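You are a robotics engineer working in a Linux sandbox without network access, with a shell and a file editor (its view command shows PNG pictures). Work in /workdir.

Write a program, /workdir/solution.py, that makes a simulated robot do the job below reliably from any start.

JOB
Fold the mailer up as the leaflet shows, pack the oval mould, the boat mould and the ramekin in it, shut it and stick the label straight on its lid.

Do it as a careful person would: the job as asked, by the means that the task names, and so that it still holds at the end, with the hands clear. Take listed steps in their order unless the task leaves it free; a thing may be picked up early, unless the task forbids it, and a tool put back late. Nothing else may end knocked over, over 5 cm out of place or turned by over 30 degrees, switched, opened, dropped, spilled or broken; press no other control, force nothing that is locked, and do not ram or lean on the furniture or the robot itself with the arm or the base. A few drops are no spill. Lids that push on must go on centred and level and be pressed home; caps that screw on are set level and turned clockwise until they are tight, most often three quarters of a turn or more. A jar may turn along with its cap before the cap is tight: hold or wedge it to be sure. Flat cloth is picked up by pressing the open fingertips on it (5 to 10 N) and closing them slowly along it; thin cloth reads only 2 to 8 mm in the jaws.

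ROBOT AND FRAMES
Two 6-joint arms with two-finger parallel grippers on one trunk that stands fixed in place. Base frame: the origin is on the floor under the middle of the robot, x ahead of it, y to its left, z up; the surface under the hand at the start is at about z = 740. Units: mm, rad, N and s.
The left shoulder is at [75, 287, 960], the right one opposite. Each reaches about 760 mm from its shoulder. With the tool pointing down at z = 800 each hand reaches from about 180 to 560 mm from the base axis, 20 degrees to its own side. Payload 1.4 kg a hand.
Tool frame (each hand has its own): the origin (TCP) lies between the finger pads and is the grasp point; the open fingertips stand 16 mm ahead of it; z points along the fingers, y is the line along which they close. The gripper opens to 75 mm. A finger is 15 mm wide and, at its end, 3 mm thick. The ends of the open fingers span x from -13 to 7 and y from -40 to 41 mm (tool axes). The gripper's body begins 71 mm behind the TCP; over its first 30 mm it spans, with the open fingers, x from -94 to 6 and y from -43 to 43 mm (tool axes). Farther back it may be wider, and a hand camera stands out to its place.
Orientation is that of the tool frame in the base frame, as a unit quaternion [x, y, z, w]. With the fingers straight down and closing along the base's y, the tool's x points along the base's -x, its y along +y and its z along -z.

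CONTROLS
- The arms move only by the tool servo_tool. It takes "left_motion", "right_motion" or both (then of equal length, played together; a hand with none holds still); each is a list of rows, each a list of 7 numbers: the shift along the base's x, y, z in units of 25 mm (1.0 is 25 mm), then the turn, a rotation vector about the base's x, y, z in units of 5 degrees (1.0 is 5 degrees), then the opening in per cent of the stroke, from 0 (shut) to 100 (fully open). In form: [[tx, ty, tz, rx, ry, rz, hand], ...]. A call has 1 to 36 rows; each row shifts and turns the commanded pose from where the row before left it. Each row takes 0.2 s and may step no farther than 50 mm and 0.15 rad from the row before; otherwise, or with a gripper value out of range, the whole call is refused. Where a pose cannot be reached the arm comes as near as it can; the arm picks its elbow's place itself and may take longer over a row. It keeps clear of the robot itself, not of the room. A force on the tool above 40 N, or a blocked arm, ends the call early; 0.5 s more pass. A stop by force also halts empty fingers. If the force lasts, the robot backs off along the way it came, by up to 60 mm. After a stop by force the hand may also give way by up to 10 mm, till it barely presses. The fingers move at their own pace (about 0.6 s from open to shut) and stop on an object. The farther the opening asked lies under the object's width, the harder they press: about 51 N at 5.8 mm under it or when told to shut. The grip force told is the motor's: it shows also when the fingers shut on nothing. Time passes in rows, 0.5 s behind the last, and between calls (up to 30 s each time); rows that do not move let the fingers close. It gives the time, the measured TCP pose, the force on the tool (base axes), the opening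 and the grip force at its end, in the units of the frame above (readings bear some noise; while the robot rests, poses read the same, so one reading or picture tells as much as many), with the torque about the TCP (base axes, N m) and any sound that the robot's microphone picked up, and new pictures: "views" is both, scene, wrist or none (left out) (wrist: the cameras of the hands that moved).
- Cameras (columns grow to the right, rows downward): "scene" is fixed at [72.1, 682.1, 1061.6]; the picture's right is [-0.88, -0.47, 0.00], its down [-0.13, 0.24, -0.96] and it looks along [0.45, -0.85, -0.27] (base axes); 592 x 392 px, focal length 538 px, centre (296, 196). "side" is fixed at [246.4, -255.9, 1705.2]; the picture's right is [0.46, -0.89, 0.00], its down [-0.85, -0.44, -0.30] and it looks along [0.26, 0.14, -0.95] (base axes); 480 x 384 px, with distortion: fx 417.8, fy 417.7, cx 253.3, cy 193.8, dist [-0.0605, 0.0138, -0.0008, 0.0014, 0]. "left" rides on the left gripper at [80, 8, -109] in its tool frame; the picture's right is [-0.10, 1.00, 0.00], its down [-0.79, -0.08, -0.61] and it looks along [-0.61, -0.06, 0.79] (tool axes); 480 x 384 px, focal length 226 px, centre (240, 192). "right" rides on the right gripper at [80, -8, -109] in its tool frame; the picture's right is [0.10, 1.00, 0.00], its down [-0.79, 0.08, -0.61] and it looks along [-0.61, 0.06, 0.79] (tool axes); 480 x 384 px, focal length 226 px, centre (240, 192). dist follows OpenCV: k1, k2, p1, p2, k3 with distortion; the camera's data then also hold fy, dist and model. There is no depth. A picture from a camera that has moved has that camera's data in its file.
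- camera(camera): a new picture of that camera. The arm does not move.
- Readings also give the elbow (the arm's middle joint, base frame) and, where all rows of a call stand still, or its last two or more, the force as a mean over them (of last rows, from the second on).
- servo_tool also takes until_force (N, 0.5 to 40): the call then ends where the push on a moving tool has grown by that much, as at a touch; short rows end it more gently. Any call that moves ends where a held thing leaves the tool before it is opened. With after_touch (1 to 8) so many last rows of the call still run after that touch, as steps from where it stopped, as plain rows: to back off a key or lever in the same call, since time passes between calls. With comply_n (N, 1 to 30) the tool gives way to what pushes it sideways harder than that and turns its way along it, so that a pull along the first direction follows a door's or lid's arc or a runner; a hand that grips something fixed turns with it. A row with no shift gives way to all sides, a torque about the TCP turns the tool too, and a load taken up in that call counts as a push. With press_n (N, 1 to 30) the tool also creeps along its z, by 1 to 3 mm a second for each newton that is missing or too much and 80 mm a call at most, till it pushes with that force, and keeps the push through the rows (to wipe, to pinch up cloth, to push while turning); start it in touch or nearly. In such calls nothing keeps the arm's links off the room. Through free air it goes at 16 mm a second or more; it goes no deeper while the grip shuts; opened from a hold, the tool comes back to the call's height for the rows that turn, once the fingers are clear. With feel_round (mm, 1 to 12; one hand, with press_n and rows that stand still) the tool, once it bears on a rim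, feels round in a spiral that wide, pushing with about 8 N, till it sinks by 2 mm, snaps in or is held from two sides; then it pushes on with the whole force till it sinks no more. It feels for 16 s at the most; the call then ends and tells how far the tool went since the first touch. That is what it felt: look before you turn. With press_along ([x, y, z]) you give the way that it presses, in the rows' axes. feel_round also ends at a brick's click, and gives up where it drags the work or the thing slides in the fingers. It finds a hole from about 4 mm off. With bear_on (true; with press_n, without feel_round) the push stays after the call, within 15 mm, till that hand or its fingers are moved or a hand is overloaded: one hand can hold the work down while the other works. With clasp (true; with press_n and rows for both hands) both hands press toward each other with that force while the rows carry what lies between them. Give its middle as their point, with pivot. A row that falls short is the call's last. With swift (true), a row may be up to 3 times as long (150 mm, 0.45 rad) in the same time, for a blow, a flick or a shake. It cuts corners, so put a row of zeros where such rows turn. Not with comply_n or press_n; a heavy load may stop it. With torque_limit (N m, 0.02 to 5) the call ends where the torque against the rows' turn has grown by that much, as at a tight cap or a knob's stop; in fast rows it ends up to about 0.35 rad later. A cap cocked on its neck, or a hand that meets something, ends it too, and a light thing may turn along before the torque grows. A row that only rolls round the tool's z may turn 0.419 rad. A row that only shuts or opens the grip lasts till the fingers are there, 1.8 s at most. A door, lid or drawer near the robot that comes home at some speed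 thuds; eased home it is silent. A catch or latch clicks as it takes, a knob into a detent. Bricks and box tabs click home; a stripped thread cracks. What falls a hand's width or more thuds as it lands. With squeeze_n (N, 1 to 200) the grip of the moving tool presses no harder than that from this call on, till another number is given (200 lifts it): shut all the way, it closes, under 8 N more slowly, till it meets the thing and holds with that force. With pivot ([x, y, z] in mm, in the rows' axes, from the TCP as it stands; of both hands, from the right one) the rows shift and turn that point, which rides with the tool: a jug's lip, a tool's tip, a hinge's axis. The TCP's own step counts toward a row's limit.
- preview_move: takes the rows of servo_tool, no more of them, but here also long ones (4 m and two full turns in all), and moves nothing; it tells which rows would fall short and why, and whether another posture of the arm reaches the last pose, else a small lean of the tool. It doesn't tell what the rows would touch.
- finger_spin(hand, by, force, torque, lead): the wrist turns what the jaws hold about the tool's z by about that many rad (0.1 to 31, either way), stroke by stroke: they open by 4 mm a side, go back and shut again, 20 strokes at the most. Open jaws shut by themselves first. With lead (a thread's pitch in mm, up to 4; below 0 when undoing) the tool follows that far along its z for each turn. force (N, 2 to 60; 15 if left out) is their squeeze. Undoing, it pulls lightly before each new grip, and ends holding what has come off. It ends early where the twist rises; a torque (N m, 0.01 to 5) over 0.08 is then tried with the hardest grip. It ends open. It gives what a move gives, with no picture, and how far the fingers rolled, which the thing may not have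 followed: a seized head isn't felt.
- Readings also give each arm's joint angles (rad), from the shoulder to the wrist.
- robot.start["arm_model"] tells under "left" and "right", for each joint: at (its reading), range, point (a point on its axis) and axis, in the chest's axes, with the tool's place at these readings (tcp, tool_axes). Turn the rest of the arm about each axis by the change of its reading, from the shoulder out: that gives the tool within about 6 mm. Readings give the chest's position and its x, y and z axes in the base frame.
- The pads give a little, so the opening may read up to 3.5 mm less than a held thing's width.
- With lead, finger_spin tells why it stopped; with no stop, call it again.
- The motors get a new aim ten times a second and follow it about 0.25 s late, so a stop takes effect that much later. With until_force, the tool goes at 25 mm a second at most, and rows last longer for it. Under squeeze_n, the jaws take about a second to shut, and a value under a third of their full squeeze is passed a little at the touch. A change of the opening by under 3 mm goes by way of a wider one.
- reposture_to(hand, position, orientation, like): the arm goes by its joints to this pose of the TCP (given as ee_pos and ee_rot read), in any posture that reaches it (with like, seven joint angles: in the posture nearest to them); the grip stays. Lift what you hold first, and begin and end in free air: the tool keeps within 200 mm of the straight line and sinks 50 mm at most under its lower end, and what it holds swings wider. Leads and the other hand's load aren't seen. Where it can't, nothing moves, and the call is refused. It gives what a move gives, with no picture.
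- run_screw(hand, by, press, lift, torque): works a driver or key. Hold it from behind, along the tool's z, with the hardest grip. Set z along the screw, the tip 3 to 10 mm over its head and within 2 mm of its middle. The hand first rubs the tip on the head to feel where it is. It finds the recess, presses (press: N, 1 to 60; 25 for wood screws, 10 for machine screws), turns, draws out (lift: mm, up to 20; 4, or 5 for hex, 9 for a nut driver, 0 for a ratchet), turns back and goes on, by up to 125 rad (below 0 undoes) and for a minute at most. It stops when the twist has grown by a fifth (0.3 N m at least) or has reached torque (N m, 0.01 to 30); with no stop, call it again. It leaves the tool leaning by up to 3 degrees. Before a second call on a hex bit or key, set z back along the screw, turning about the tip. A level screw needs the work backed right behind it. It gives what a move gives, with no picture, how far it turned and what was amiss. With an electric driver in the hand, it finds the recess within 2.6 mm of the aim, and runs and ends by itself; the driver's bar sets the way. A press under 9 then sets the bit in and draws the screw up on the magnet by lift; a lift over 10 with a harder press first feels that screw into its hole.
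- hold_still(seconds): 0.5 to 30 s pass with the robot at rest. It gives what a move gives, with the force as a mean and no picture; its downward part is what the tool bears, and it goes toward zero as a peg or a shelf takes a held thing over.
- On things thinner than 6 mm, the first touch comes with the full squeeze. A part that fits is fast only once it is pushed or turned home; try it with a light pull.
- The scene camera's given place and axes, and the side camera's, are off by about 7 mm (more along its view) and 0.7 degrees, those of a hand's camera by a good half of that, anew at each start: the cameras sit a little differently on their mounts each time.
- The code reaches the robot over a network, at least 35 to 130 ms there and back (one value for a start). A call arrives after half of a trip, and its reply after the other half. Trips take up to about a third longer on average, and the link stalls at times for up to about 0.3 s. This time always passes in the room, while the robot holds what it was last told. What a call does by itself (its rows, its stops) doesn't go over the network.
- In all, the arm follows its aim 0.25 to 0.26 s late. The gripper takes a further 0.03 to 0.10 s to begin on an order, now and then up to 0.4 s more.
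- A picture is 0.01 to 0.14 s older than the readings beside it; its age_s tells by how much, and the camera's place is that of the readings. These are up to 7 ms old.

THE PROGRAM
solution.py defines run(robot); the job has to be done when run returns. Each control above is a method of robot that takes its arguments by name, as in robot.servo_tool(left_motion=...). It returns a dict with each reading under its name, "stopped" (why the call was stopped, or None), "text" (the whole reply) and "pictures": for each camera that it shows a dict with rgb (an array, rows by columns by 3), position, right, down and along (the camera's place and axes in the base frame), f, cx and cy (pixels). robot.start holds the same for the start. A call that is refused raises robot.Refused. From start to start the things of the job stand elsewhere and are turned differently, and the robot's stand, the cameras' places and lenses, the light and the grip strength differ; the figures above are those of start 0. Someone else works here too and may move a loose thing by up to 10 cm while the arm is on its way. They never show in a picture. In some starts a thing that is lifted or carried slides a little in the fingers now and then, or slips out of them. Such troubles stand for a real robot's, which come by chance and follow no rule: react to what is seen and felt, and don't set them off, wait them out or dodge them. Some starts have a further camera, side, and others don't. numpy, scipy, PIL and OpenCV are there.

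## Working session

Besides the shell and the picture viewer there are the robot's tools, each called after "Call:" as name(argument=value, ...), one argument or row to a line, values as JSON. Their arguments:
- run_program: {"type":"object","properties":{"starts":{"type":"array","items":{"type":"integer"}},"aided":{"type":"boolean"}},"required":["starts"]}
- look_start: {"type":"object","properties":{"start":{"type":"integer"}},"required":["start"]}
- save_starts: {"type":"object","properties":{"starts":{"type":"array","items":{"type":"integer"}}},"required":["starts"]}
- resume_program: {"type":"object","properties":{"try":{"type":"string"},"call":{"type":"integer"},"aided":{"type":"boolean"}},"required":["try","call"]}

Start 0 reads:
time_s: 0.0
left_ee_pos: [262.2, 89.5, 1001.8]
left_ee_rot: [0.006, 1.0, 0.002, 0.01]
left_ft_force: [-0.3, 0.3, -0.9]
left_moment: [-0.02, -0.05, -0.01]
left_width: 74.9
left_grip_force: 0.1
left_joint angles: [0.717, 0.188, 0.0, 1.529, 1.41, 1.587, 0.705]
left_elbow: [112.1, 255.0, 1219.9]
right_ee_pos: [338.0, -206.9, 953.3]
right_ee_rot: [-0.004, 1.0, 0.002, 0.004]
right_ft_force: [-0.3, -0.5, -0.2]
right_moment: [0.0, -0.01, 0.01]
right_width: 74.7
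right_grip_force: 0.0
right_joint angles: [0.283, 0.237, 0.0, 1.663, 1.23, 1.571, 0.274]
right_elbow: [138.3, -277.5, 1216.0]
chest position: [-0.0, 0.0, 960.0]
chest axes: [[1.0, -0.0004, 0.0], [0.0004, 1.0, 0.0], [0.0, 0.0, 1.0]]
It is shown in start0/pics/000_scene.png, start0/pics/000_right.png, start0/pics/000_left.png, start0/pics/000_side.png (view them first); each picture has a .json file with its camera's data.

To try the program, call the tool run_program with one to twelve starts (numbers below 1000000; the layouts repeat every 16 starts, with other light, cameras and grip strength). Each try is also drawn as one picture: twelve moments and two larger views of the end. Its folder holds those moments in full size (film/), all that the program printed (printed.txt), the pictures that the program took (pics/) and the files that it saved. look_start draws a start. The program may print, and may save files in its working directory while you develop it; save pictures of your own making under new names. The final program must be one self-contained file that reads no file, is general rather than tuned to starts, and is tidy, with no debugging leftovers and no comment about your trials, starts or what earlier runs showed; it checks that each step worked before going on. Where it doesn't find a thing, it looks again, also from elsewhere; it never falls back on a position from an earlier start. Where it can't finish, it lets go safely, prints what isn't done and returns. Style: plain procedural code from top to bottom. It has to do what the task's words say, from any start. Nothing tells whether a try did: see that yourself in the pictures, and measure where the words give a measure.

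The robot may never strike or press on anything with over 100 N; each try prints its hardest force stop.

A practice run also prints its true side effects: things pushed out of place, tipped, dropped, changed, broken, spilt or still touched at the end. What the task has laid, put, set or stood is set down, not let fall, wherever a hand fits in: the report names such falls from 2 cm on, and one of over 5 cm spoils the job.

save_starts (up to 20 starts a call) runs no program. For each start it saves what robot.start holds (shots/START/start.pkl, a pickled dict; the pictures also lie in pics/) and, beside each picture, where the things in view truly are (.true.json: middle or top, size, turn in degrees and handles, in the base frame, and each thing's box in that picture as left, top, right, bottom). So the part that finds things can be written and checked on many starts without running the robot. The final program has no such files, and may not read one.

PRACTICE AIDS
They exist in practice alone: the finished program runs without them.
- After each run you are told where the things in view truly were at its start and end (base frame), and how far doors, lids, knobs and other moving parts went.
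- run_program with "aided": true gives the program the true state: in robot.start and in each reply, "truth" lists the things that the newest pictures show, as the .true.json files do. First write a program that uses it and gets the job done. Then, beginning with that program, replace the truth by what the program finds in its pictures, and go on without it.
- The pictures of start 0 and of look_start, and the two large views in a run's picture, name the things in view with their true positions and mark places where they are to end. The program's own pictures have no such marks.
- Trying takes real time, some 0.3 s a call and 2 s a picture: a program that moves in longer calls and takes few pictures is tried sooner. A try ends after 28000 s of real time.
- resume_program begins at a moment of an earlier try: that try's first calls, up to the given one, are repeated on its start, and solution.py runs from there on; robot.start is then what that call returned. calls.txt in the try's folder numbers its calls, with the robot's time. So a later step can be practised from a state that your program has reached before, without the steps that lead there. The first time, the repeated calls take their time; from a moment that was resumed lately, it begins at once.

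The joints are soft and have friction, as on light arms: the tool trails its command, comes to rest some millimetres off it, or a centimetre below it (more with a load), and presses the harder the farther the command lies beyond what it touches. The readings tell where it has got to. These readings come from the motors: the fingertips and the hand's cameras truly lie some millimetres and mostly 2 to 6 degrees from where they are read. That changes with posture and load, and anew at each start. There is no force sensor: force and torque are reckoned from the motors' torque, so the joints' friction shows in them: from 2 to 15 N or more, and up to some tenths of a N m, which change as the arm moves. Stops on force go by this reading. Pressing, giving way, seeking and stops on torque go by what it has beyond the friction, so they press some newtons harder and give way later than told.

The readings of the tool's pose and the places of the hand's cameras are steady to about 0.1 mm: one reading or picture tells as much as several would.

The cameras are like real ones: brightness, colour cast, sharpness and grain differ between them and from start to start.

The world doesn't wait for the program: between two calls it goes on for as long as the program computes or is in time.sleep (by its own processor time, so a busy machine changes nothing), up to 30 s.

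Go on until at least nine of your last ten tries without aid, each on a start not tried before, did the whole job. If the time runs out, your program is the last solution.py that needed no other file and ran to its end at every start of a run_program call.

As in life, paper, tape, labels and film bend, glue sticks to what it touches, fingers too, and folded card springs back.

```bash
cd /workdir; ls -laR . | head -50; cat start0/pics/*.json; nproc; free -g; python3 -V
```

```text
.:
total 16
drwxr-xr-x  4 agent agent 4096 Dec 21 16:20 .
drwxr-xr-x 22 root  root  4096 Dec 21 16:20 ..
drwxr-xr-x  2 agent agent 4096 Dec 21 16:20 pics
drwxr-xr-x  3 agent agent 4096 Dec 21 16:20 start0

./pics:
total 8
drwxr-xr-x 2 agent agent 4096 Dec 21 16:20 .
drwxr-xr-x 4 agent agent 4096 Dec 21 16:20 ..

./start0:
total 12
drwxr-xr-x 3 agent agent 4096 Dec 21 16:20 .
drwxr-xr-x 4 agent agent 4096 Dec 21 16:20 ..
drwxr-xr-x 2 agent agent 4096 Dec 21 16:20 pics

./start0/pics:
total 1060
drwxr-xr-x 2 agent agent   4096 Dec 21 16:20 .
drwxr-xr-x 3 agent agent   4096 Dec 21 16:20 ..
-rw-r--r-- 1 agent agent    195 Jan  1  1970 000_left.json
-rw-r--r-- 1 agent agent 254205 Jan  1  1970 000_left.png
-rw-r--r-- 1 agent agent    197 Jan  1  1970 000_right.json
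-rw-r--r-- 1 agent agent 236833 Jan  1  1970 000_right.png
-rw-r--r-- 1 agent agent    195 Jan  1  1970 000_scene.json
-rw-r--r-- 1 agent agent 306323 Jan  1  1970 000_scene.png
-rw-r--r-- 1 agent agent    275 Jan  1  1970 000_side.json
-rw-r--r-- 1 agent agent 257019 Jan  1  1970 000_side.png
{"position": [180.1, 97.7, 1108.4], "right": [0.108, 0.9942, 0.0043], "down": [0.7726, -0.0866, 0.6289], "along": [0.6257, -0.0646, -0.7774], "f": 225.7, "cx": 240.0, "cy": 192.0, "age_s": 0.046}{"position": [257.2, -215.7, 1062.3], "right": [-0.1076, 0.9942, 0.0014], "down": [0.7802, 0.0835, 0.6199], "along": [0.6163, 0.0677, -0.7846], "f": 225.7, "cx": 240.0, "cy": 192.0, "age_s": 0.034}{"position": [72.1, 682.1, 1061.6], "right": [-0.8838, -0.4678, 0.0], "down": [-0.1258, 0.2377, -0.9631], "along": [0.4506, -0.8513, -0.269], "f": 538.5, "cx": 296.0, "cy": 196.0, "age_s": 0.033}{"position": [246.4, -255.9, 1705.2], "right": [0.4631, -0.8863, 0.0], "down": [-0.8464, -0.4422, -0.2966], "along": [0.2629, 0.1374, -0.955], "f": 417.8, "cx": 253.3, "cy": 193.8, "fy": 417.7, "dist": [-0.0605, 0.0138, -0.0008, 0.0014, 0], "model": "radial", "age_s": 0.018}2
               total        used        free      shared  buff/cache   available
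Mem:               3           0           3           0           0           3
Swap:              0           0           0
Python 3.13.15
```

View /workdir/start0/pics/000_scene.png

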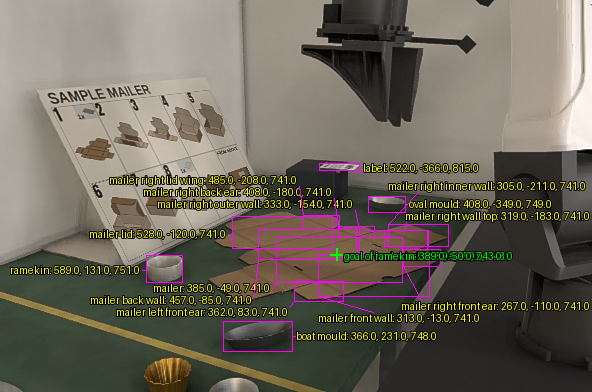

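View /workdir/start0/pics/000_side.png

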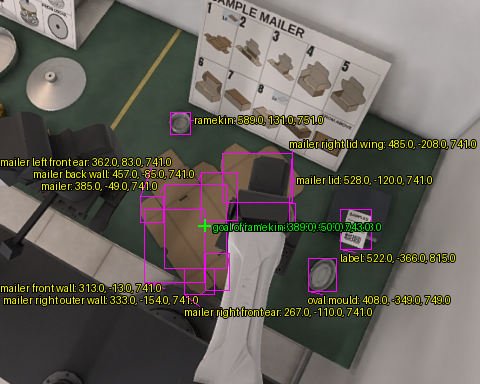

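View /workdir/start0/pics/000_left.png

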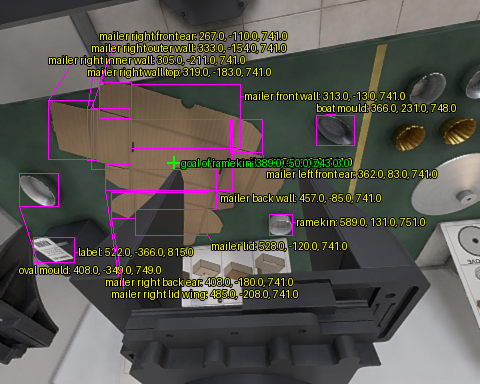

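View /workdir/start0/pics/000_right.png

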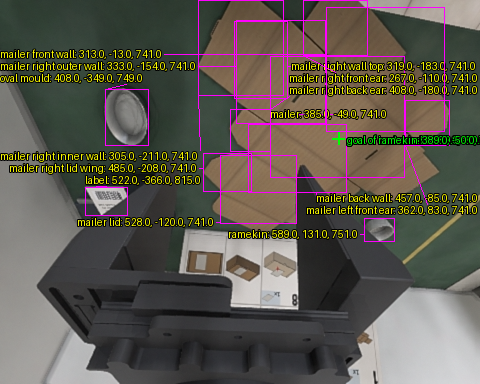

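Call:
save_starts(
  starts=[0,1,2,3,4,5,6,7,8,9,10,11,12,13,14,15],
)

```text
shots/0: start.pkl, pics/000_scene.true.json, pics/000_right.true.json, pics/000_left.true.json, pics/000_side.true.json
shots/1: start.pkl, pics/000_scene.true.json, pics/000_right.true.json, pics/000_left.true.json, pics/000_side.true.json
shots/2: start.pkl, pics/000_scene.true.json, pics/000_right.true.json, pics/000_left.true.json, pics/000_side.true.json
shots/3: start.pkl, pics/000_scene.true.json, pics/000_right.true.json, pics/000_left.true.json, pics/000_side.true.json
shots/4: start.pkl, pics/000_scene.true.json, pics/000_right.true.json, pics/000_left.true.json, pics/000_side.true.json
shots/5: start.pkl, pics/000_scene.true.json, pics/000_right.true.json, pics/000_left.true.json, pics/000_side.true.json
shots/6: start.pkl, pics/000_scene.true.json, pics/000_right.true.json, pics/000_left.true.json, pics/000_side.true.json
shots/7: start.pkl, pics/000_scene.true.json, pics/000_right.true.json, pics/000_left.true.json, pics/000_side.true.json
shots/8: start.pkl, pics/000_scene.true.json, pics/000_right.true.json, pics/000_left.true.json, pics/000_side.true.json
shots/9: start.pkl, pics/000_scene.true.json, pics/000_right.true.json, pics/000_left.true.json, pics/000_side.true.json
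shots/10: start.pkl, pics/000_scene.true.json, pics/000_right.true.json, pics/000_left.true.json, pics/000_side.true.json
shots/11: start.pkl, pics/000_scene.true.json, pics/000_right.true.json, pics/000_left.true.json, pics/000_side.true.json
shots/12: start.pkl, pics/000_scene.true.json, pics/000_right.true.json, pics/000_left.true.json, pics/000_side.true.json
shots/13: start.pkl, pics/000_scene.true.json, pics/000_right.true.json, pics/000_left.true.json, pics/000_side.true.json
shots/14: start.pkl, pics/000_scene.true.json, pics/000_right.true.json, pics/000_left.true.json, pics/000_side.true.json
shots/15: start.pkl, pics/000_scene.true.json, pics/000_right.true.json, pics/000_left.true.json, pics/000_side.true.json
```

```bash
cd /workdir; ls -R shots/0; for f in shots/0/pics/*.true.json; do echo $f; cat $f; echo; done; python3 -c "
import pickle
d=pickle.load(open('shots/0/start.pkl','rb'))
for k,v in d.items():
    if k=='pictures':
        print({c:{a:(b.shape if a=='rgb' else b) for a,b in p.items()} for c,p in v.items()})
    else: print(k,repr(v))
"
```

```text
shots/0:
pics
start.pkl

shots/0/pics:
000_left.json
000_left.png
000_left.true.json
000_right.json
000_right.png
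000_right.true.json
000_scene.json
000_scene.png
000_scene.true.json
000_side.json
000_side.png
000_side.true.json
shots/0/pics/000_left.true.json
{"time_s": 0.0, "things": [{"name": "mailer", "centre": [385.0, -49.0, 741.0], "size": [176.0, 103.0, 3.0], "yaw": -116.0, "tilt": 0, "foot_top_z": [740.0, 743.0], "box": [129, 119, 232, 190]}, {"name": "oval mould", "centre": [408.0, -349.0, 749.0], "size": [54.0, 81.0, 19.0], "yaw": 83.0, "tilt": 0, "foot_top_z": [740.0, 759.0], "box": [19, 173, 58, 206]}, {"name": "mailer inside", "top": [389.0, -50.0, 743.0], "size": [132.0, 76.0], "yaw": -116.0}, {"name": "boat mould", "centre": [366.0, 231.0, 748.0], "size": [34.0, 82.0, 17.0], "yaw": 139.0, "tilt": 0, "foot_top_z": [740.0, 757.0], "box": [316, 115, 354, 145]}, {"name": "ramekin", "centre": [589.0, 131.0, 751.0], "size": [52.0, 52.0, 22.0], "yaw": 111.0, "tilt": 0, "foot_top_z": [740.0, 762.0], "box": [269, 214, 292, 235]}, {"name": "label", "centre": [522.0, -366.0, 815.0], "size": [52.0, 76.0, 0.0], "yaw": -82.0, "tilt": 0, "foot_top_z": [815.0, 816.0], "box": [33, 237, 74, 262]}, {"name": "mailer right wall top", "centre": [319.0, -183.0, 741.0], "moves": "turns", "axis": [-0.9, 0.45, 0.0], "pivot": [320.0, -180.0, 741.0], "now": -0.0, "shut_open": [90.0, 0.0], "box": [87, 109, 97, 160]}, {"name": "mailer right inner wall", "centre": [305.0, -211.0, 741.0], "handles": [[295.0, -230.0, 741.0]], "moves": "turns", "axis": [-0.9, 0.45, 0.0], "pivot": [317.0, -186.0, 741.0], "now": -0.0, "shut_open": [90.0, 0.0], "box": [48, 100, 93, 159]}, {"name": "mailer right outer wall", "centre": [333.0, -154.0, 741.0], "moves": "turns", "axis": [-0.9, 0.45, 0.0], "pivot": [346.0, -128.0, 741.0], "now": -0.0, "shut_open": [90.0, 0.0], "box": [91, 108, 129, 169]}, {"name": "mailer right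 back ear", "centre": [408.0, -180.0, 741.0], "handles": [[397.0, -194.0, 741.0]], "moves": "turns", "axis": [-0.9, 0.45, 0.0], "pivot": [420.0, -161.0, 741.0], "now": 0.0, "shut_open": [90.0, 0.0], "box": [105, 164, 131, 190]}, {"name": "mailer right front ear", "centre": [267.0, -110.0, 741.0], "handles": [[262.0, -127.0, 741.0]], "moves": "turns", "axis": [-0.9, 0.45, 0.0], "pivot": [275.0, -89.0, 741.0], "now": -0.0, "shut_open": [90.0, 0.0], "box": [99, 82, 131, 118]}, {"name": "mailer right lid wing", "centre": [485.0, -208.0, 741.0], "handles": [[485.0, -230.0, 741.0]], "moves": "turns", "axis": [-0.9, 0.45, 0.0], "pivot": [492.0, -188.0, 741.0], "now": 0.0, "shut_open": [90.0, 0.0], "box": [111, 192, 135, 218]}, {"name": "mailer back wall", "centre": [457.0, -85.0, 741.0], "moves": "turns", "axis": [-0.45, -0.9, 0.0], "pivot": [431.0, -72.0, 741.0], "now": -0.0, "shut_open": [90.0, 0.0], "box": [131, 169, 216, 209]}, {"name": "mailer left front ear", "centre": [362.0, 83.0, 741.0], "handles": [[373.0, 96.0, 741.0]], "moves": "turns", "axis": [0.9, -0.45, 0.0], "pivot": [350.0, 63.0, 741.0], "now": -0.0, "shut_open": [90.0, 0.0], "box": [230, 119, 262, 152]}, {"name": "mailer front wall", "centre": [313.0, -13.0, 741.0], "moves": "turns", "axis": [0.45, 0.9, 0.0], "pivot": [339.0, -26.0, 741.0], "now": 0.0, "shut_open": [90.0, 0.0], "box": [131, 84, 240, 148]}, {"name": "mailer lid", "centre": [528.0, -120.0, 741.0], "moves": "turns", "axis": [-0.45, -0.9, 0.0], "pivot": [483.0, -97.0, 741.0], "now": -0.0, "shut_open": [90.0, 0.0], "box": [135, 192, 207, 235]}]}
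shots/0/pics/000_right.true.json
{"time_s": 0.0, "things": [{"name": "mailer", "centre": [385.0, -49.0, 741.0], "size": [176.0, 103.0, 3.0], "yaw": -116.0, "tilt": 0, "foot_top_z": [740.0, 743.0], "box": [270, 56, 404, 177]}, {"name": "oval mould", "centre": [408.0, -349.0, 749.0], "size": [54.0, 81.0, 19.0], "yaw": 83.0, "tilt": 0, "foot_top_z": [740.0, 759.0], "box": [105, 89, 148, 145]}, {"name": "mailer inside", "top": [389.0, -50.0, 743.0], "size": [132.0, 76.0], "yaw": -116.0}, {"name": "boat mould", "centre": [366.0, 231.0, 748.0], "size": [34.0, 82.0, 17.0], "yaw": 139.0, "tilt": 0, "foot_top_z": [740.0, 757.0]}, {"name": "ramekin", "centre": [589.0, 131.0, 751.0], "size": [52.0, 52.0, 22.0], "yaw": 111.0, "tilt": 0, "foot_top_z": [740.0, 762.0], "box": [364, 218, 394, 241]}, {"name": "label", "centre": [522.0, -366.0, 815.0], "size": [52.0, 76.0, 0.0], "yaw": -82.0, "tilt": 0, "foot_top_z": [815.0, 816.0], "box": [85, 187, 127, 215]}, {"name": "mailer right wall top", "centre": [319.0, -183.0, 741.0], "moves": "turns", "axis": [-0.9, 0.45, 0.0], "pivot": [320.0, -180.0, 741.0], "now": -0.0, "shut_open": [90.0, 0.0], "box": [234, 21, 287, 98]}, {"name": "mailer right inner wall", "centre": [305.0, -211.0, 741.0], "handles": [[295.0, -230.0, 741.0]], "moves": "turns", "axis": [-0.9, 0.45, 0.0], "pivot": [317.0, -186.0, 741.0], "now": -0.0, "shut_open": [90.0, 0.0], "box": [198, 0, 283, 95]}, {"name": "mailer right outer wall", "centre": [333.0, -154.0, 741.0], "moves": "turns", "axis": [-0.9, 0.45, 0.0], "pivot": [346.0, -128.0, 741.0], "now": -0.0, "shut_open": [90.0, 0.0], "box": [236, 20, 325, 123]}, {"name": "mailer right back ear", "centre": [408.0, -180.0, 741.0], "handles": [[397.0, -194.0, 741.0]], "moves": "turns", "axis": [-0.9, 0.45, 0.0], "pivot": [420.0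, -161.0, 741.0], "now": 0.0, "shut_open": [90.0, 0.0], "box": [230, 109, 270, 151]}, {"name": "mailer right front ear", "centre": [267.0, -110.0, 741.0], "handles": [[262.0, -127.0, 741.0]], "moves": "turns", "axis": [-0.9, 0.45, 0.0], "pivot": [275.0, -89.0, 741.0], "now": -0.0, "shut_open": [90.0, 0.0], "box": [303, 0, 367, 55]}, {"name": "mailer right lid wing", "centre": [485.0, -208.0, 741.0], "handles": [[485.0, -230.0, 741.0]], "moves": "turns", "axis": [-0.9, 0.45, 0.0], "pivot": [492.0, -188.0, 741.0], "now": 0.0, "shut_open": [90.0, 0.0], "box": [203, 153, 251, 191]}, {"name": "mailer back wall", "centre": [457.0, -85.0, 741.0], "moves": "turns", "axis": [-0.45, -0.9, 0.0], "pivot": [431.0, -72.0, 741.0], "now": -0.0, "shut_open": [90.0, 0.0], "box": [248, 124, 346, 192]}, {"name": "mailer left front ear", "centre": [362.0, 83.0, 741.0], "handles": [[373.0, 96.0, 741.0]], "moves": "turns", "axis": [0.9, -0.45, 0.0], "pivot": [350.0, 63.0, 741.0], "now": -0.0, "shut_open": [90.0, 0.0], "box": [405, 100, 449, 145]}, {"name": "mailer front wall", "centre": [313.0, -13.0, 741.0], "moves": "turns", "axis": [0.45, 0.9, 0.0], "pivot": [339.0, -26.0, 741.0], "now": 0.0, "shut_open": [90.0, 0.0], "box": [326, 7, 444, 131]}, {"name": "mailer lid", "centre": [528.0, -120.0, 741.0], "moves": "turns", "axis": [-0.45, -0.9, 0.0], "pivot": [483.0, -97.0, 741.0], "now": -0.0, "shut_open": [90.0, 0.0], "box": [220, 155, 296, 223]}]}
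shots/0/pics/000_scene.true.json
{"time_s": 0.0, "things": [{"name": "mailer", "centre": [385.0, -49.0, 741.0], "size": [176.0, 103.0, 3.0], "yaw": -116.0, "tilt": 0, "foot_top_z": [740.0, 743.0], "box": [276, 237, 402, 282]}, {"name": "oval mould", "centre": [408.0, -349.0, 749.0], "size": [54.0, 81.0, 19.0], "yaw": 83.0, "tilt": 0, "foot_top_z": [740.0, 759.0], "box": [368, 196, 405, 212]}, {"name": "mailer inside", "top": [389.0, -50.0, 743.0], "size": [132.0, 76.0], "yaw": -116.0}, {"name": "boat mould", "centre": [366.0, 231.0, 748.0], "size": [34.0, 82.0, 17.0], "yaw": 139.0, "tilt": 0, "foot_top_z": [740.0, 757.0], "box": [223, 321, 292, 351]}, {"name": "ramekin", "centre": [589.0, 131.0, 751.0], "size": [52.0, 52.0, 22.0], "yaw": 111.0, "tilt": 0, "foot_top_z": [740.0, 762.0], "box": [146, 255, 182, 282]}, {"name": "label", "centre": [522.0, -366.0, 815.0], "size": [52.0, 76.0, 0.0], "yaw": -82.0, "tilt": 0, "foot_top_z": [815.0, 816.0], "box": [319, 163, 359, 170]}, {"name": "mailer right wall top", "centre": [319.0, -183.0, 741.0], "moves": "turns", "axis": [-0.9, 0.45, 0.0], "pivot": [320.0, -180.0, 741.0], "now": -0.0, "shut_open": [90.0, 0.0], "box": [384, 230, 428, 246]}, {"name": "mailer right inner wall", "centre": [305.0, -211.0, 741.0], "handles": [[295.0, -230.0, 741.0]], "moves": "turns", "axis": [-0.9, 0.45, 0.0], "pivot": [317.0, -186.0, 741.0], "now": -0.0, "shut_open": [90.0, 0.0], "box": [388, 224, 448, 246]}, {"name": "mailer right outer wall", "centre": [333.0, -154.0, 741.0], "moves": "turns", "axis": [-0.9, 0.45, 0.0], "pivot": [346.0, -128.0, 741.0], "now": -0.0, "shut_open": [90.0, 0.0], "box": [359, 230, 427, 255]}, {"name": "mailer right back ear", "centre": [408.0, -180.0, 741.0], "handles": [[397.0, -194.0, 741.0]], "moves": "turns", "axis":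 [-0.9, 0.45, 0.0], "pivot": [420.0, -161.0, 741.0], "now": 0.0, "shut_open": [90.0, 0.0], "box": [338, 226, 374, 237]}, {"name": "mailer right front ear", "centre": [267.0, -110.0, 741.0], "handles": [[262.0, -127.0, 741.0]], "moves": "turns", "axis": [-0.9, 0.45, 0.0], "pivot": [275.0, -89.0, 741.0], "now": -0.0, "shut_open": [90.0, 0.0], "box": [403, 249, 440, 266]}, {"name": "mailer right lid wing", "centre": [485.0, -208.0, 741.0], "handles": [[485.0, -230.0, 741.0]], "moves": "turns", "axis": [-0.9, 0.45, 0.0], "pivot": [492.0, -188.0, 741.0], "now": 0.0, "shut_open": [90.0, 0.0], "box": [303, 215, 339, 229]}, {"name": "mailer back wall", "centre": [457.0, -85.0, 741.0], "moves": "turns", "axis": [-0.45, -0.9, 0.0], "pivot": [431.0, -72.0, 741.0], "now": -0.0, "shut_open": [90.0, 0.0], "box": [258, 229, 356, 259]}, {"name": "mailer left front ear", "centre": [362.0, 83.0, 741.0], "handles": [[373.0, 96.0, 741.0]], "moves": "turns", "axis": [0.9, -0.45, 0.0], "pivot": [350.0, 63.0, 741.0], "now": -0.0, "shut_open": [90.0, 0.0], "box": [294, 281, 343, 301]}, {"name": "mailer front wall", "centre": [313.0, -13.0, 741.0], "moves": "turns", "axis": [0.45, 0.9, 0.0], "pivot": [339.0, -26.0, 741.0], "now": 0.0, "shut_open": [90.0, 0.0], "box": [318, 254, 429, 296]}, {"name": "mailer lid", "centre": [528.0, -120.0, 741.0], "moves": "turns", "axis": [-0.45, -0.9, 0.0], "pivot": [483.0, -97.0, 741.0], "now": -0.0, "shut_open": [90.0, 0.0], "box": [232, 216, 332, 248]}]}
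shots/0/pics/000_side.true.json
{"time_s": 0.0, "things": [{"name": "mailer", "centre": [385.0, -49.0, 741.0], "size": [176.0, 103.0, 3.0], "yaw": -116.0, "tilt": 0, "foot_top_z": [740.0, 743.0], "box": [164, 184, 226, 268]}, {"name": "oval mould", "centre": [408.0, -349.0, 749.0], "size": [54.0, 81.0, 19.0], "yaw": 83.0, "tilt": 0, "foot_top_z": [740.0, 759.0], "box": [308, 258, 336, 291]}, {"name": "mailer inside", "top": [389.0, -50.0, 743.0], "size": [132.0, 76.0], "yaw": -116.0}, {"name": "boat mould", "centre": [366.0, 231.0, 748.0], "size": [34.0, 82.0, 17.0], "yaw": 139.0, "tilt": 0, "foot_top_z": [740.0, 757.0]}, {"name": "ramekin", "centre": [589.0, 131.0, 751.0], "size": [52.0, 52.0, 22.0], "yaw": 111.0, "tilt": 0, "foot_top_z": [740.0, 762.0], "box": [170, 112, 190, 134]}, {"name": "label", "centre": [522.0, -366.0, 815.0], "size": [52.0, 76.0, 0.0], "yaw": -82.0, "tilt": 0, "foot_top_z": [815.0, 816.0], "box": [340, 209, 371, 249]}, {"name": "mailer right wall top", "centre": [319.0, -183.0, 741.0], "moves": "turns", "axis": [-0.9, 0.45, 0.0], "pivot": [320.0, -180.0, 741.0], "now": -0.0, "shut_open": [90.0, 0.0]}, {"name": "mailer right inner wall", "centre": [305.0, -211.0, 741.0], "handles": [[295.0, -230.0, 741.0]], "moves": "turns", "axis": [-0.9, 0.45, 0.0], "pivot": [317.0, -186.0, 741.0], "now": -0.0, "shut_open": [90.0, 0.0]}, {"name": "mailer right outer wall", "centre": [333.0, -154.0, 741.0], "moves": "turns", "axis": [-0.9, 0.45, 0.0], "pivot": [346.0, -128.0, 741.0], "now": -0.0, "shut_open": [90.0, 0.0], "box": [205, 253, 229, 290]}, {"name": "mailer right back ear", "centre": [408.0, -180.0, 741.0], "handles": [[397.0, -194.0, 741.0]], "moves": "turns", "axis": [-0.9, 0.45, 0.0], "pivot": [420.0, -161.0, 741.0], "now": 0.0, "shut_open": [90.0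, 0.0]}, {"name": "mailer right front ear", "centre": [267.0, -110.0, 741.0], "handles": [[262.0, -127.0, 741.0]], "moves": "turns", "axis": [-0.9, 0.45, 0.0], "pivot": [275.0, -89.0, 741.0], "now": -0.0, "shut_open": [90.0, 0.0], "box": [184, 268, 214, 294]}, {"name": "mailer right lid wing", "centre": [485.0, -208.0, 741.0], "handles": [[485.0, -230.0, 741.0]], "moves": "turns", "axis": [-0.9, 0.45, 0.0], "pivot": [492.0, -188.0, 741.0], "now": 0.0, "shut_open": [90.0, 0.0], "box": [289, 203, 295, 226]}, {"name": "mailer back wall", "centre": [457.0, -85.0, 741.0], "moves": "turns", "axis": [-0.45, -0.9, 0.0], "pivot": [431.0, -72.0, 741.0], "now": -0.0, "shut_open": [90.0, 0.0], "box": [201, 172, 237, 220]}, {"name": "mailer left front ear", "centre": [362.0, 83.0, 741.0], "handles": [[373.0, 96.0, 741.0]], "moves": "turns", "axis": [0.9, -0.45, 0.0], "pivot": [350.0, 63.0, 741.0], "now": -0.0, "shut_open": [90.0, 0.0], "box": [140, 196, 163, 222]}, {"name": "mailer front wall", "centre": [313.0, -13.0, 741.0], "moves": "turns", "axis": [0.45, 0.9, 0.0], "pivot": [339.0, -26.0, 741.0], "now": 0.0, "shut_open": [90.0, 0.0], "box": [144, 209, 204, 282]}, {"name": "mailer lid", "centre": [528.0, -120.0, 741.0], "moves": "turns", "axis": [-0.45, -0.9, 0.0], "pivot": [483.0, -97.0, 741.0], "now": -0.0, "shut_open": [90.0, 0.0], "box": [222, 153, 292, 202]}]}
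stopped None
text 'time_s: 0.0\nleft_ee_pos: [262.2, 89.5, 1001.8]\nleft_ee_rot: [0.006, 1.0, 0.002, 0.01]\nleft_ft_force: [-0.3, 0.3, -0.9]\nleft_moment: [-0.02, -0.05, -0.01]\nleft_width: 74.9\nleft_grip_force: 0.1\nleft_joint angles: [0.717, 0.188, 0.0, 1.529, 1.41, 1.587, 0.705]\nleft_elbow: [112.1, 255.0, 1219.9]\nright_ee_pos: [338.0, -206.9, 953.3]\nright_ee_rot: [-0.004, 1.0, 0.002, 0.004]\nright_ft_force: [-0.3, -0.5, -0.2]\nright_moment: [0.0, -0.01, 0.01]\nright_width: 74.7\nright_grip_force: 0.0\nright_joint angles: [0.283, 0.237, 0.0, 1.663, 1.23, 1.571, 0.274]\nright_elbow: [138.3, -277.5, 1216.0]\nchest position: [-0.0, 0.0, 960.0]\nchest axes: [[1.0, -0.0004, 0.0], [0.0004, 1.0, 0.0], [0.0, 0.0, 1.0]]'
time_s 0.0
left_ee_pos [262.2, 89.5, 1001.8]
left_ee_rot [0.006, 1.0, 0.002, 0.01]
left_ft_force [-0.3, 0.3, -0.9]
left_moment [-0.02, -0.05, -0.01]
left_width 74.9
left_grip_force 0.1
left_joint angles [0.717, 0.188, 0.0, 1.529, 1.41, 1.587, 0.705]
left_elbow [112.1, 255.0, 1219.9]
right_ee_pos [338.0, -206.9, 953.3]
right_ee_rot [-0.004, 1.0, 0.002, 0.004]
right_ft_force [-0.3, -0.5, -0.2]
right_moment [0.0, -0.01, 0.01]
right_width 74.7
right_grip_force 0.0
right_joint angles [0.283, 0.237, 0.0, 1.663, 1.23, 1.571, 0.274]
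right_elbow [138.3, -277.5, 1216.0]
chest position [-0.0, 0.0, 960.0]
chest axes [[1.0, -0.0004, 0.0], [0.0004, 1.0, 0.0], [0.0, 0.0, 1.0]]
{'scene': {'position': array([  72.1,  682.1, 1061.6]), 'right': array([-0.8838, -0.4678,  0.    ]), 'down': array([-0.1258,  0.2377, -0.9631]), 'along': array([ 0.4506, -0.8513, -0.269 ]), 'f': 538.5, 'cx': 296.0, 'cy': 196.0, 'age_s': 0.033, 'rgb': (392, 592, 3)}, 'right': {'position': array([ 257.2, -215.7, 1062.3]), 'right': array([-0.1076,  0.9942,  0.0014]), 'down': array([0.7802, 0.0835, 0.6199]), 'along': array([ 0.6163,  0.0677, -0.7846]), 'f': 225.7, 'cx': 240.0, 'cy': 192.0, 'age_s': 0.034, 'rgb': (384, 480, 3)}, 'left': {'position': array([ 180.1,   97.7, 1108.4]), 'right': array([0.108 , 0.9942, 0.0043]), 'down': array([ 0.7726, -0.0866,  0.6289]), 'along': array([ 0.6257, -0.0646, -0.7774]), 'f': 225.7, 'cx': 240.0, 'cy': 192.0, 'age_s': 0.046, 'rgb': (384, 480, 3)}, 'side': {'position': array([ 246.4, -255.9, 1705.2]), 'right': array([ 0.4631, -0.8863,  0.    ]), 'down': array([-0.8464, -0.4422, -0.2966]), 'along': array([ 0.2629,  0.1374, -0.955 ]), 'f': 417.8, 'cx': 253.3, 'cy': 193.8, 'fy': 417.7, 'dist': array([-0.0605,  0.0138, -0.0008,  0.0014,  0.    ]), 'model': 'radial', 'age_s': 0.018, 'rgb': (384, 480, 3)}}
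arm_model {'left': {'at': [0.71663, 0.18867, 0.0, 1.52908, 1.40935, 1.58668, 0.70546], 'range': [[-2.58309, 3.01942], [-1.53589, 2.05949], [0.0, 0.0], [0.03491, 3.05433], [-1.53589, 1.53589], [0.03491, 3.10669], [-2.05949, 2.05949]], 'point': [[60.0, 300.0, -40.9], [75.1, 286.8, 0.0], [75.1, 286.8, 0.0], [112.4, 254.3, 259.3], [301.8, 89.4, 282.8], [332.4, 62.7, 209.4], [303.3, 88.8, 173.5]], 'axis': [[0.0, 0.0, -1.0], [0.6569, 0.754, 0.0], [0.0, 0.0, 0.0], [0.6569, 0.754, 0.0], [0.6569, 0.754, 0.0], [0.7539, -0.6568, 0.0144], [-0.0213, -0.0025, 0.9998]], 'slides': [False, False, False, False, False, False, False], 'tcp': [262.1, 89.6, 41.6], 'tool_axes': [[-0.9997, 0.0111, -0.0212], [0.011, 0.9999, 0.0027], [0.0213, 0.0025, -0.9998]]}, 'right': {'at': [0.28274, 0.23702, 0.0, 1.66365, 1.23098, 1.57062, 0.27332], 'range': [[-2.58309, 3.01942], [-1.53589, 2.05949], [0.0, 0.0], [0.03491, 3.05433], [-1.53589, 1.53589], [0.03491, 3.10669], [-2.05949, 2.05949]], 'point': [[60.0, -300.0, -40.9], [79.2, -294.4, 0.0], [79.2, -294.4, 0.0], [138.7, -277.1, 256.6], [380.0, -207.0, 234.0], [418.6, -195.8, 160.4], [381.0, -206.7, 124.7]], 'axis': [[0.0, 0.0, 1.0], [-0.279, 0.9603, 0.0], [0.0, 0.0, 0.0], [-0.279, 0.9603, 0.0], [-0.279, 0.9603, 0.0], [-0.9602, -0.279, -0.01], [0.0096, 0.003, -1.0]], 'slides': [False, False, False, False, False, False, False], 'tcp': [338.3, -206.7, -6.7], 'tool_axes': [[-0.9999, -0.0094, -0.0096], [-0.0095, 1.0, 0.0029], [0.0096, 0.003, -1.0]]}}
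```

```bash
cd /workdir; cat > mont.py <<'E'
import sys, cv2, numpy as np
def mont(files, out, cols=4, scale=1.0, labels=True):
    ims=[]
    for f in files:
        im=cv2.imread(f)
        if im is None: im=np.zeros((384,480,3),np.uint8)
        im=cv2.resize(im,None,fx=scale,fy=scale,interpolation=cv2.INTER_CUBIC if scale>1 else cv2.INTER_AREA)
        if labels: cv2.putText(im,'/'.join(f.split('/')[-3:]).replace('pics/','').replace('.png',''),(3,14),0,0.45,(0,255,255),1)
        ims.append(im)
    h=max(i.shape[0] for i in ims); w=max(i.shape[1] for i in ims)
    rows=(len(ims)+cols-1)//cols
    M=np.zeros((rows*h,cols*w,3),np.uint8)
    for k,i in enumerate(ims):
        M[k//cols*h:k//cols*h+i.shape[0],k%cols*w:k%cols*w+i.shape[1]]=i
    cv2.imwrite(out,M)
if __name__=='__main__':
    mont(sys.argv[4:],sys.argv[1],int(sys.argv[2]),float(sys.argv[3]))
E
python3 mont.py /tmp/a.png 4 0.8 $(for i in $(seq 0 15); do echo shots/$i/pics/000_scene.png; done)
python3 mont.py /tmp/b.png 4 0.9 $(for i in $(seq 0 15); do echo shots/$i/pics/000_side.png; done)
python3 - <<'E'
import json,pickle
for i in range(16):
    d=pickle.load(open(f'/workdir/shots/{i}/start.pkl','rb'))
    T={}
    for c in d['pictures']:
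        for t in json.load(open(f'/workdir/shots/{i}/pics/000_{c}.true.json'))['things']: T[t['name']]=t
    print(i,d['chest position'],d['left_ee_pos'],d['right_ee_pos'],d['pictures']['scene']['position'])
    for n in ['mailer','oval mould','boat mould','ramekin','label']:
        if n in T: print('    ',n,T[n]['centre'],T[n]['size'],T[n]['yaw'])
    print('   other',[n for n in T if not n.startswith('mailer') and n not in ['oval mould','boat mould','ramekin','label']], T['mailer inside']['size'])
E
```

```text
0 [-0.0, 0.0, 960.0] [262.2, 89.5, 1001.8] [338.0, -206.9, 953.3] [  72.1  682.1 1061.6]
     mailer [385.0, -49.0, 741.0] [176.0, 103.0, 3.0] -116.0
     oval mould [408.0, -349.0, 749.0] [54.0, 81.0, 19.0] 83.0
     boat mould [366.0, 231.0, 748.0] [34.0, 82.0, 17.0] 139.0
     ramekin [589.0, 131.0, 751.0] [52.0, 52.0, 22.0] 111.0
     label [522.0, -366.0, 815.0] [52.0, 76.0, 0.0] -82.0
   other [] [132.0, 76.0]
1 [0.0, -0.2, 960.0] [313.9, 90.8, 955.3] [307.8, -125.1, 953.7] [ 362.3  706.5 1199.7]
     mailer [446.0, -3.0, 741.0] [176.0, 103.0, 3.0] -92.0
     oval mould [504.0, -376.0, 749.0] [54.0, 81.0, 19.0] -16.0
     boat mould [445.0, 265.0, 748.0] [34.0, 82.0, 17.0] 95.0
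     ramekin [641.0, 185.0, 751.0] [52.0, 52.0, 22.0] 122.0
     label [591.0, -348.0, 815.0] [52.0, 76.0, 0.0] -102.0
   other [] [132.0, 76.0]
2 [0.1, -0.1, 960.1] [257.9, 470.0, 993.9] [358.3, -164.1, 954.2] [-126.9 1151.5 1112.2]
     mailer [351.0, 76.0, 741.0] [176.0, 103.0, 3.0] -111.0
     oval mould [383.0, -329.0, 749.0] [54.0, 81.0, 19.0] -145.0
     boat mould [555.0, 209.0, 748.0] [34.0, 82.0, 17.0] -34.0
     ramekin [365.0, 321.0, 751.0] [52.0, 52.0, 22.0] 77.0
     label [483.0, -357.0, 815.0] [52.0, 76.0, 0.0] -72.0
   other ['plain silver cup', 'fluted gold cup'] [132.0, 76.0]
3 [0.0, 0.0, 960.0] [274.2, 29.5, 955.8] [374.7, -275.2, 954.5] [ 198.3  650.2 1178.8]
     mailer [403.0, -59.0, 741.0] [176.0, 103.0, 3.0] -123.0
     oval mould [344.0, -502.0, 749.0] [54.0, 81.0, 19.0] 21.0
     boat mould [375.0, 155.0, 748.0] [34.0, 82.0, 17.0] -144.0
     ramekin [597.0, 59.0, 751.0] [52.0, 52.0, 22.0] 32.0
     label [503.0, -471.0, 815.0] [52.0, 76.0, 0.0] -82.0
   other [] [132.0, 76.0]
4 [0.0, 0.0, 960.2] [316.4, 112.1, 953.6] [355.8, -169.6, 954.7] [  80.1  666.9 1069.1]
     mailer [435.0, 0.0, 741.0] [176.0, 103.0, 3.0] -70.0
     oval mould [453.0, -289.0, 749.0] [54.0, 81.0, 19.0] 83.0
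     boat mould [370.0, 246.0, 748.0] [34.0, 82.0, 17.0] 138.0
     ramekin [561.0, 153.0, 754.0] [52.0, 52.0, 22.0] -17.0
     label [568.0, -385.0, 815.0] [52.0, 76.0, 0.0] -93.0
   other [] [132.0, 76.0]
5 [0.0, 0.1, 959.9] [293.4, 408.3, 951.9] [327.8, -219.1, 983.2] [-317.7 1954.2 1546.8]
     mailer [389.0, -88.0, 741.0] [176.0, 103.0, 3.0] -85.0
     oval mould [327.0, -413.0, 749.0] [54.0, 81.0, 19.0] -169.0
     boat mould [542.0, 178.0, 748.0] [34.0, 82.0, 17.0] 101.0
     ramekin [571.0, 95.0, 751.0] [52.0, 52.0, 22.0] 87.0
     label [509.0, -400.0, 815.0] [52.0, 76.0, 0.0] -118.0
   other ['plain silver cup', 'fluted gold cup'] [132.0, 76.0]
6 [0.1, -0.2, 960.0] [288.9, 419.5, 998.0] [309.4, -249.8, 953.7] [ 144.5  882.6 1091.6]
     mailer [393.0, -22.0, 741.0] [176.0, 103.0, 3.0] -92.0
     oval mould [298.0, -469.0, 749.0] [54.0, 81.0, 19.0] -139.0
     boat mould [447.0, 225.0, 748.0] [34.0, 82.0, 17.0] 81.0
     ramekin [594.0, 95.0, 753.0] [52.0, 52.0, 22.0] -46.0
     label [503.0, -381.0, 815.0] [52.0, 76.0, 0.0] -74.0
   other ['plain silver cup', 'fluted gold cup'] [132.0, 76.0]
7 [-0.0, -0.1, 960.0] [323.2, 91.7, 954.8] [306.6, -138.5, 1013.3] [   6.3  660.5 1061.4]
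     mailer [430.0, -10.0, 741.0] [176.0, 103.0, 3.0] -94.0
     oval mould [424.0, -350.0, 749.0] [54.0, 81.0, 19.0] 65.0
     boat mould [415.0, 253.0, 748.0] [34.0, 82.0, 17.0] -109.0
     ramekin [595.0, 158.0, 751.0] [52.0, 52.0, 22.0] -118.0
     label [545.0, -293.0, 815.0] [52.0, 76.0, 0.0] -79.0
   other [] [132.0, 76.0]
8 [0.0, -0.0, 959.9] [301.0, 389.2, 951.6] [295.1, -263.1, 952.7] [ 609.4  803.8 1174.9]
     mailer [275.0, -117.0, 741.0] [176.0, 103.0, 3.0] -90.0
     oval mould [281.0, -426.0, 749.0] [54.0, 81.0, 19.0] -66.0
     boat mould [511.0, 170.0, 748.0] [34.0, 82.0, 17.0] 128.0
     ramekin [419.0, 116.0, 751.0] [52.0, 52.0, 22.0] -2.0
     label [448.0, -364.0, 815.0] [52.0, 76.0, 0.0] -71.0
   other ['plain silver cup', 'fluted gold cup'] [132.0, 76.0]
9 [0.2, -0.1, 959.9] [274.9, -3.5, 956.4] [295.3, -260.3, 953.3] [  87.6  891.4 1272.8]
     mailer [419.0, -167.0, 741.0] [176.0, 103.0, 3.0] -55.0
     oval mould [400.0, -396.0, 749.0] [54.0, 81.0, 19.0] -60.0
     boat mould [394.0, 113.0, 748.0] [34.0, 82.0, 17.0] -74.0
     ramekin [522.0, 109.0, 751.0] [52.0, 52.0, 22.0] -141.0
     label [581.0, -469.0, 815.0] [52.0, 76.0, 0.0] -108.0
   other [] [132.0, 76.0]
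10 [-0.1, -0.2, 960.1] [263.1, 461.6, 993.2] [300.1, -142.4, 1020.0] [ 381.5  887.7 1270.8]
     mailer [479.0, 9.0, 741.0] [176.0, 103.0, 3.0] -100.0
     oval mould [430.0, -268.0, 749.0] [54.0, 81.0, 19.0] 3.0
     boat mould [490.0, 304.0, 748.0] [34.0, 82.0, 17.0] -69.0
     ramekin [614.0, 239.0, 751.0] [52.0, 52.0, 22.0] 30.0
     label [553.0, -331.0, 815.0] [52.0, 76.0, 0.0] -79.0
   other ['plain silver cup', 'fluted gold cup'] [132.0, 76.0]
11 [0.1, -0.1, 960.0] [301.1, 133.6, 954.6] [355.6, -168.2, 954.2] [-107.4 1034.6 1105.1]
     mailer [427.0, -25.0, 741.0] [176.0, 103.0, 3.0] -90.0
     oval mould [450.0, -374.0, 749.0] [54.0, 81.0, 19.0] -26.0
     boat mould [470.0, 304.0, 748.0] [34.0, 82.0, 17.0] 167.0
     ramekin [577.0, 300.0, 751.0] [52.0, 52.0, 22.0] 129.0
     label [524.0, -355.0, 815.0] [52.0, 76.0, 0.0] -90.0
   other [] [132.0, 76.0]
12 [-0.2, -0.1, 960.0] [307.0, 129.2, 1003.0] [293.4, -160.3, 995.9] [ -41.2  654.4 1137.3]
     mailer [437.0, 12.0, 741.0] [176.0, 103.0, 3.0] -60.0
     oval mould [419.0, -245.0, 749.0] [54.0, 81.0, 19.0] -64.0
     boat mould [356.0, 181.0, 751.0] [34.0, 82.0, 17.0] 27.0
     ramekin [585.0, 287.0, 751.0] [52.0, 52.0, 22.0] -96.0
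     label [516.0, -356.0, 815.0] [52.0, 76.0, 0.0] -82.0
   other [] [132.0, 76.0]
13 [0.1, 0.1, 959.9] [258.0, 469.8, 1017.6] [313.4, -109.9, 954.6] [   8.2 1208.  1157.8]
     mailer [347.0, 46.0, 741.0] [176.0, 103.0, 3.0] -83.0
     oval mould [323.0, -254.0, 749.0] [54.0, 81.0, 19.0] 2.0
     boat mould [601.0, 220.0, 748.0] [34.0, 82.0, 17.0] -169.0
     ramekin [408.0, 311.0, 751.0] [52.0, 52.0, 22.0] -78.0
     label [470.0, -311.0, 815.0] [52.0, 76.0, 0.0] -69.0
   other ['plain silver cup'] [132.0, 76.0]
14 [-0.2, -0.1, 960.2] [313.5, 117.0, 953.7] [341.3, -199.0, 953.2] [ -81.4 1008.3 1257.3]
     mailer [436.0, -7.0, 741.0] [176.0, 103.0, 3.0] -84.0
     oval mould [444.0, -297.0, 749.0] [54.0, 81.0, 19.0] -34.0
     boat mould [524.0, 210.0, 748.0] [34.0, 82.0, 17.0] -6.0
     ramekin [393.0, 255.0, 751.0] [52.0, 52.0, 22.0] 132.0
     label [542.0, -271.0, 815.0] [52.0, 76.0, 0.0] -78.0
   other [] [132.0, 76.0]
15 [-0.1, 0.1, 959.8] [271.0, 49.2, 984.8] [343.9, -193.0, 953.7] [  99.1  755.9 1066.7]
     mailer [325.0, -41.0, 741.0] [176.0, 103.0, 3.0] -57.0
     oval mould [366.0, -331.0, 749.0] [54.0, 81.0, 19.0] 49.0
     boat mould [436.0, 140.0, 751.0] [34.0, 82.0, 17.0] -15.0
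     ramekin [321.0, 251.0, 751.0] [52.0, 52.0, 22.0] 89.0
     label [450.0, -294.0, 815.0] [52.0, 76.0, 0.0] -83.0
   other ['label feeder'] [132.0, 76.0]
```

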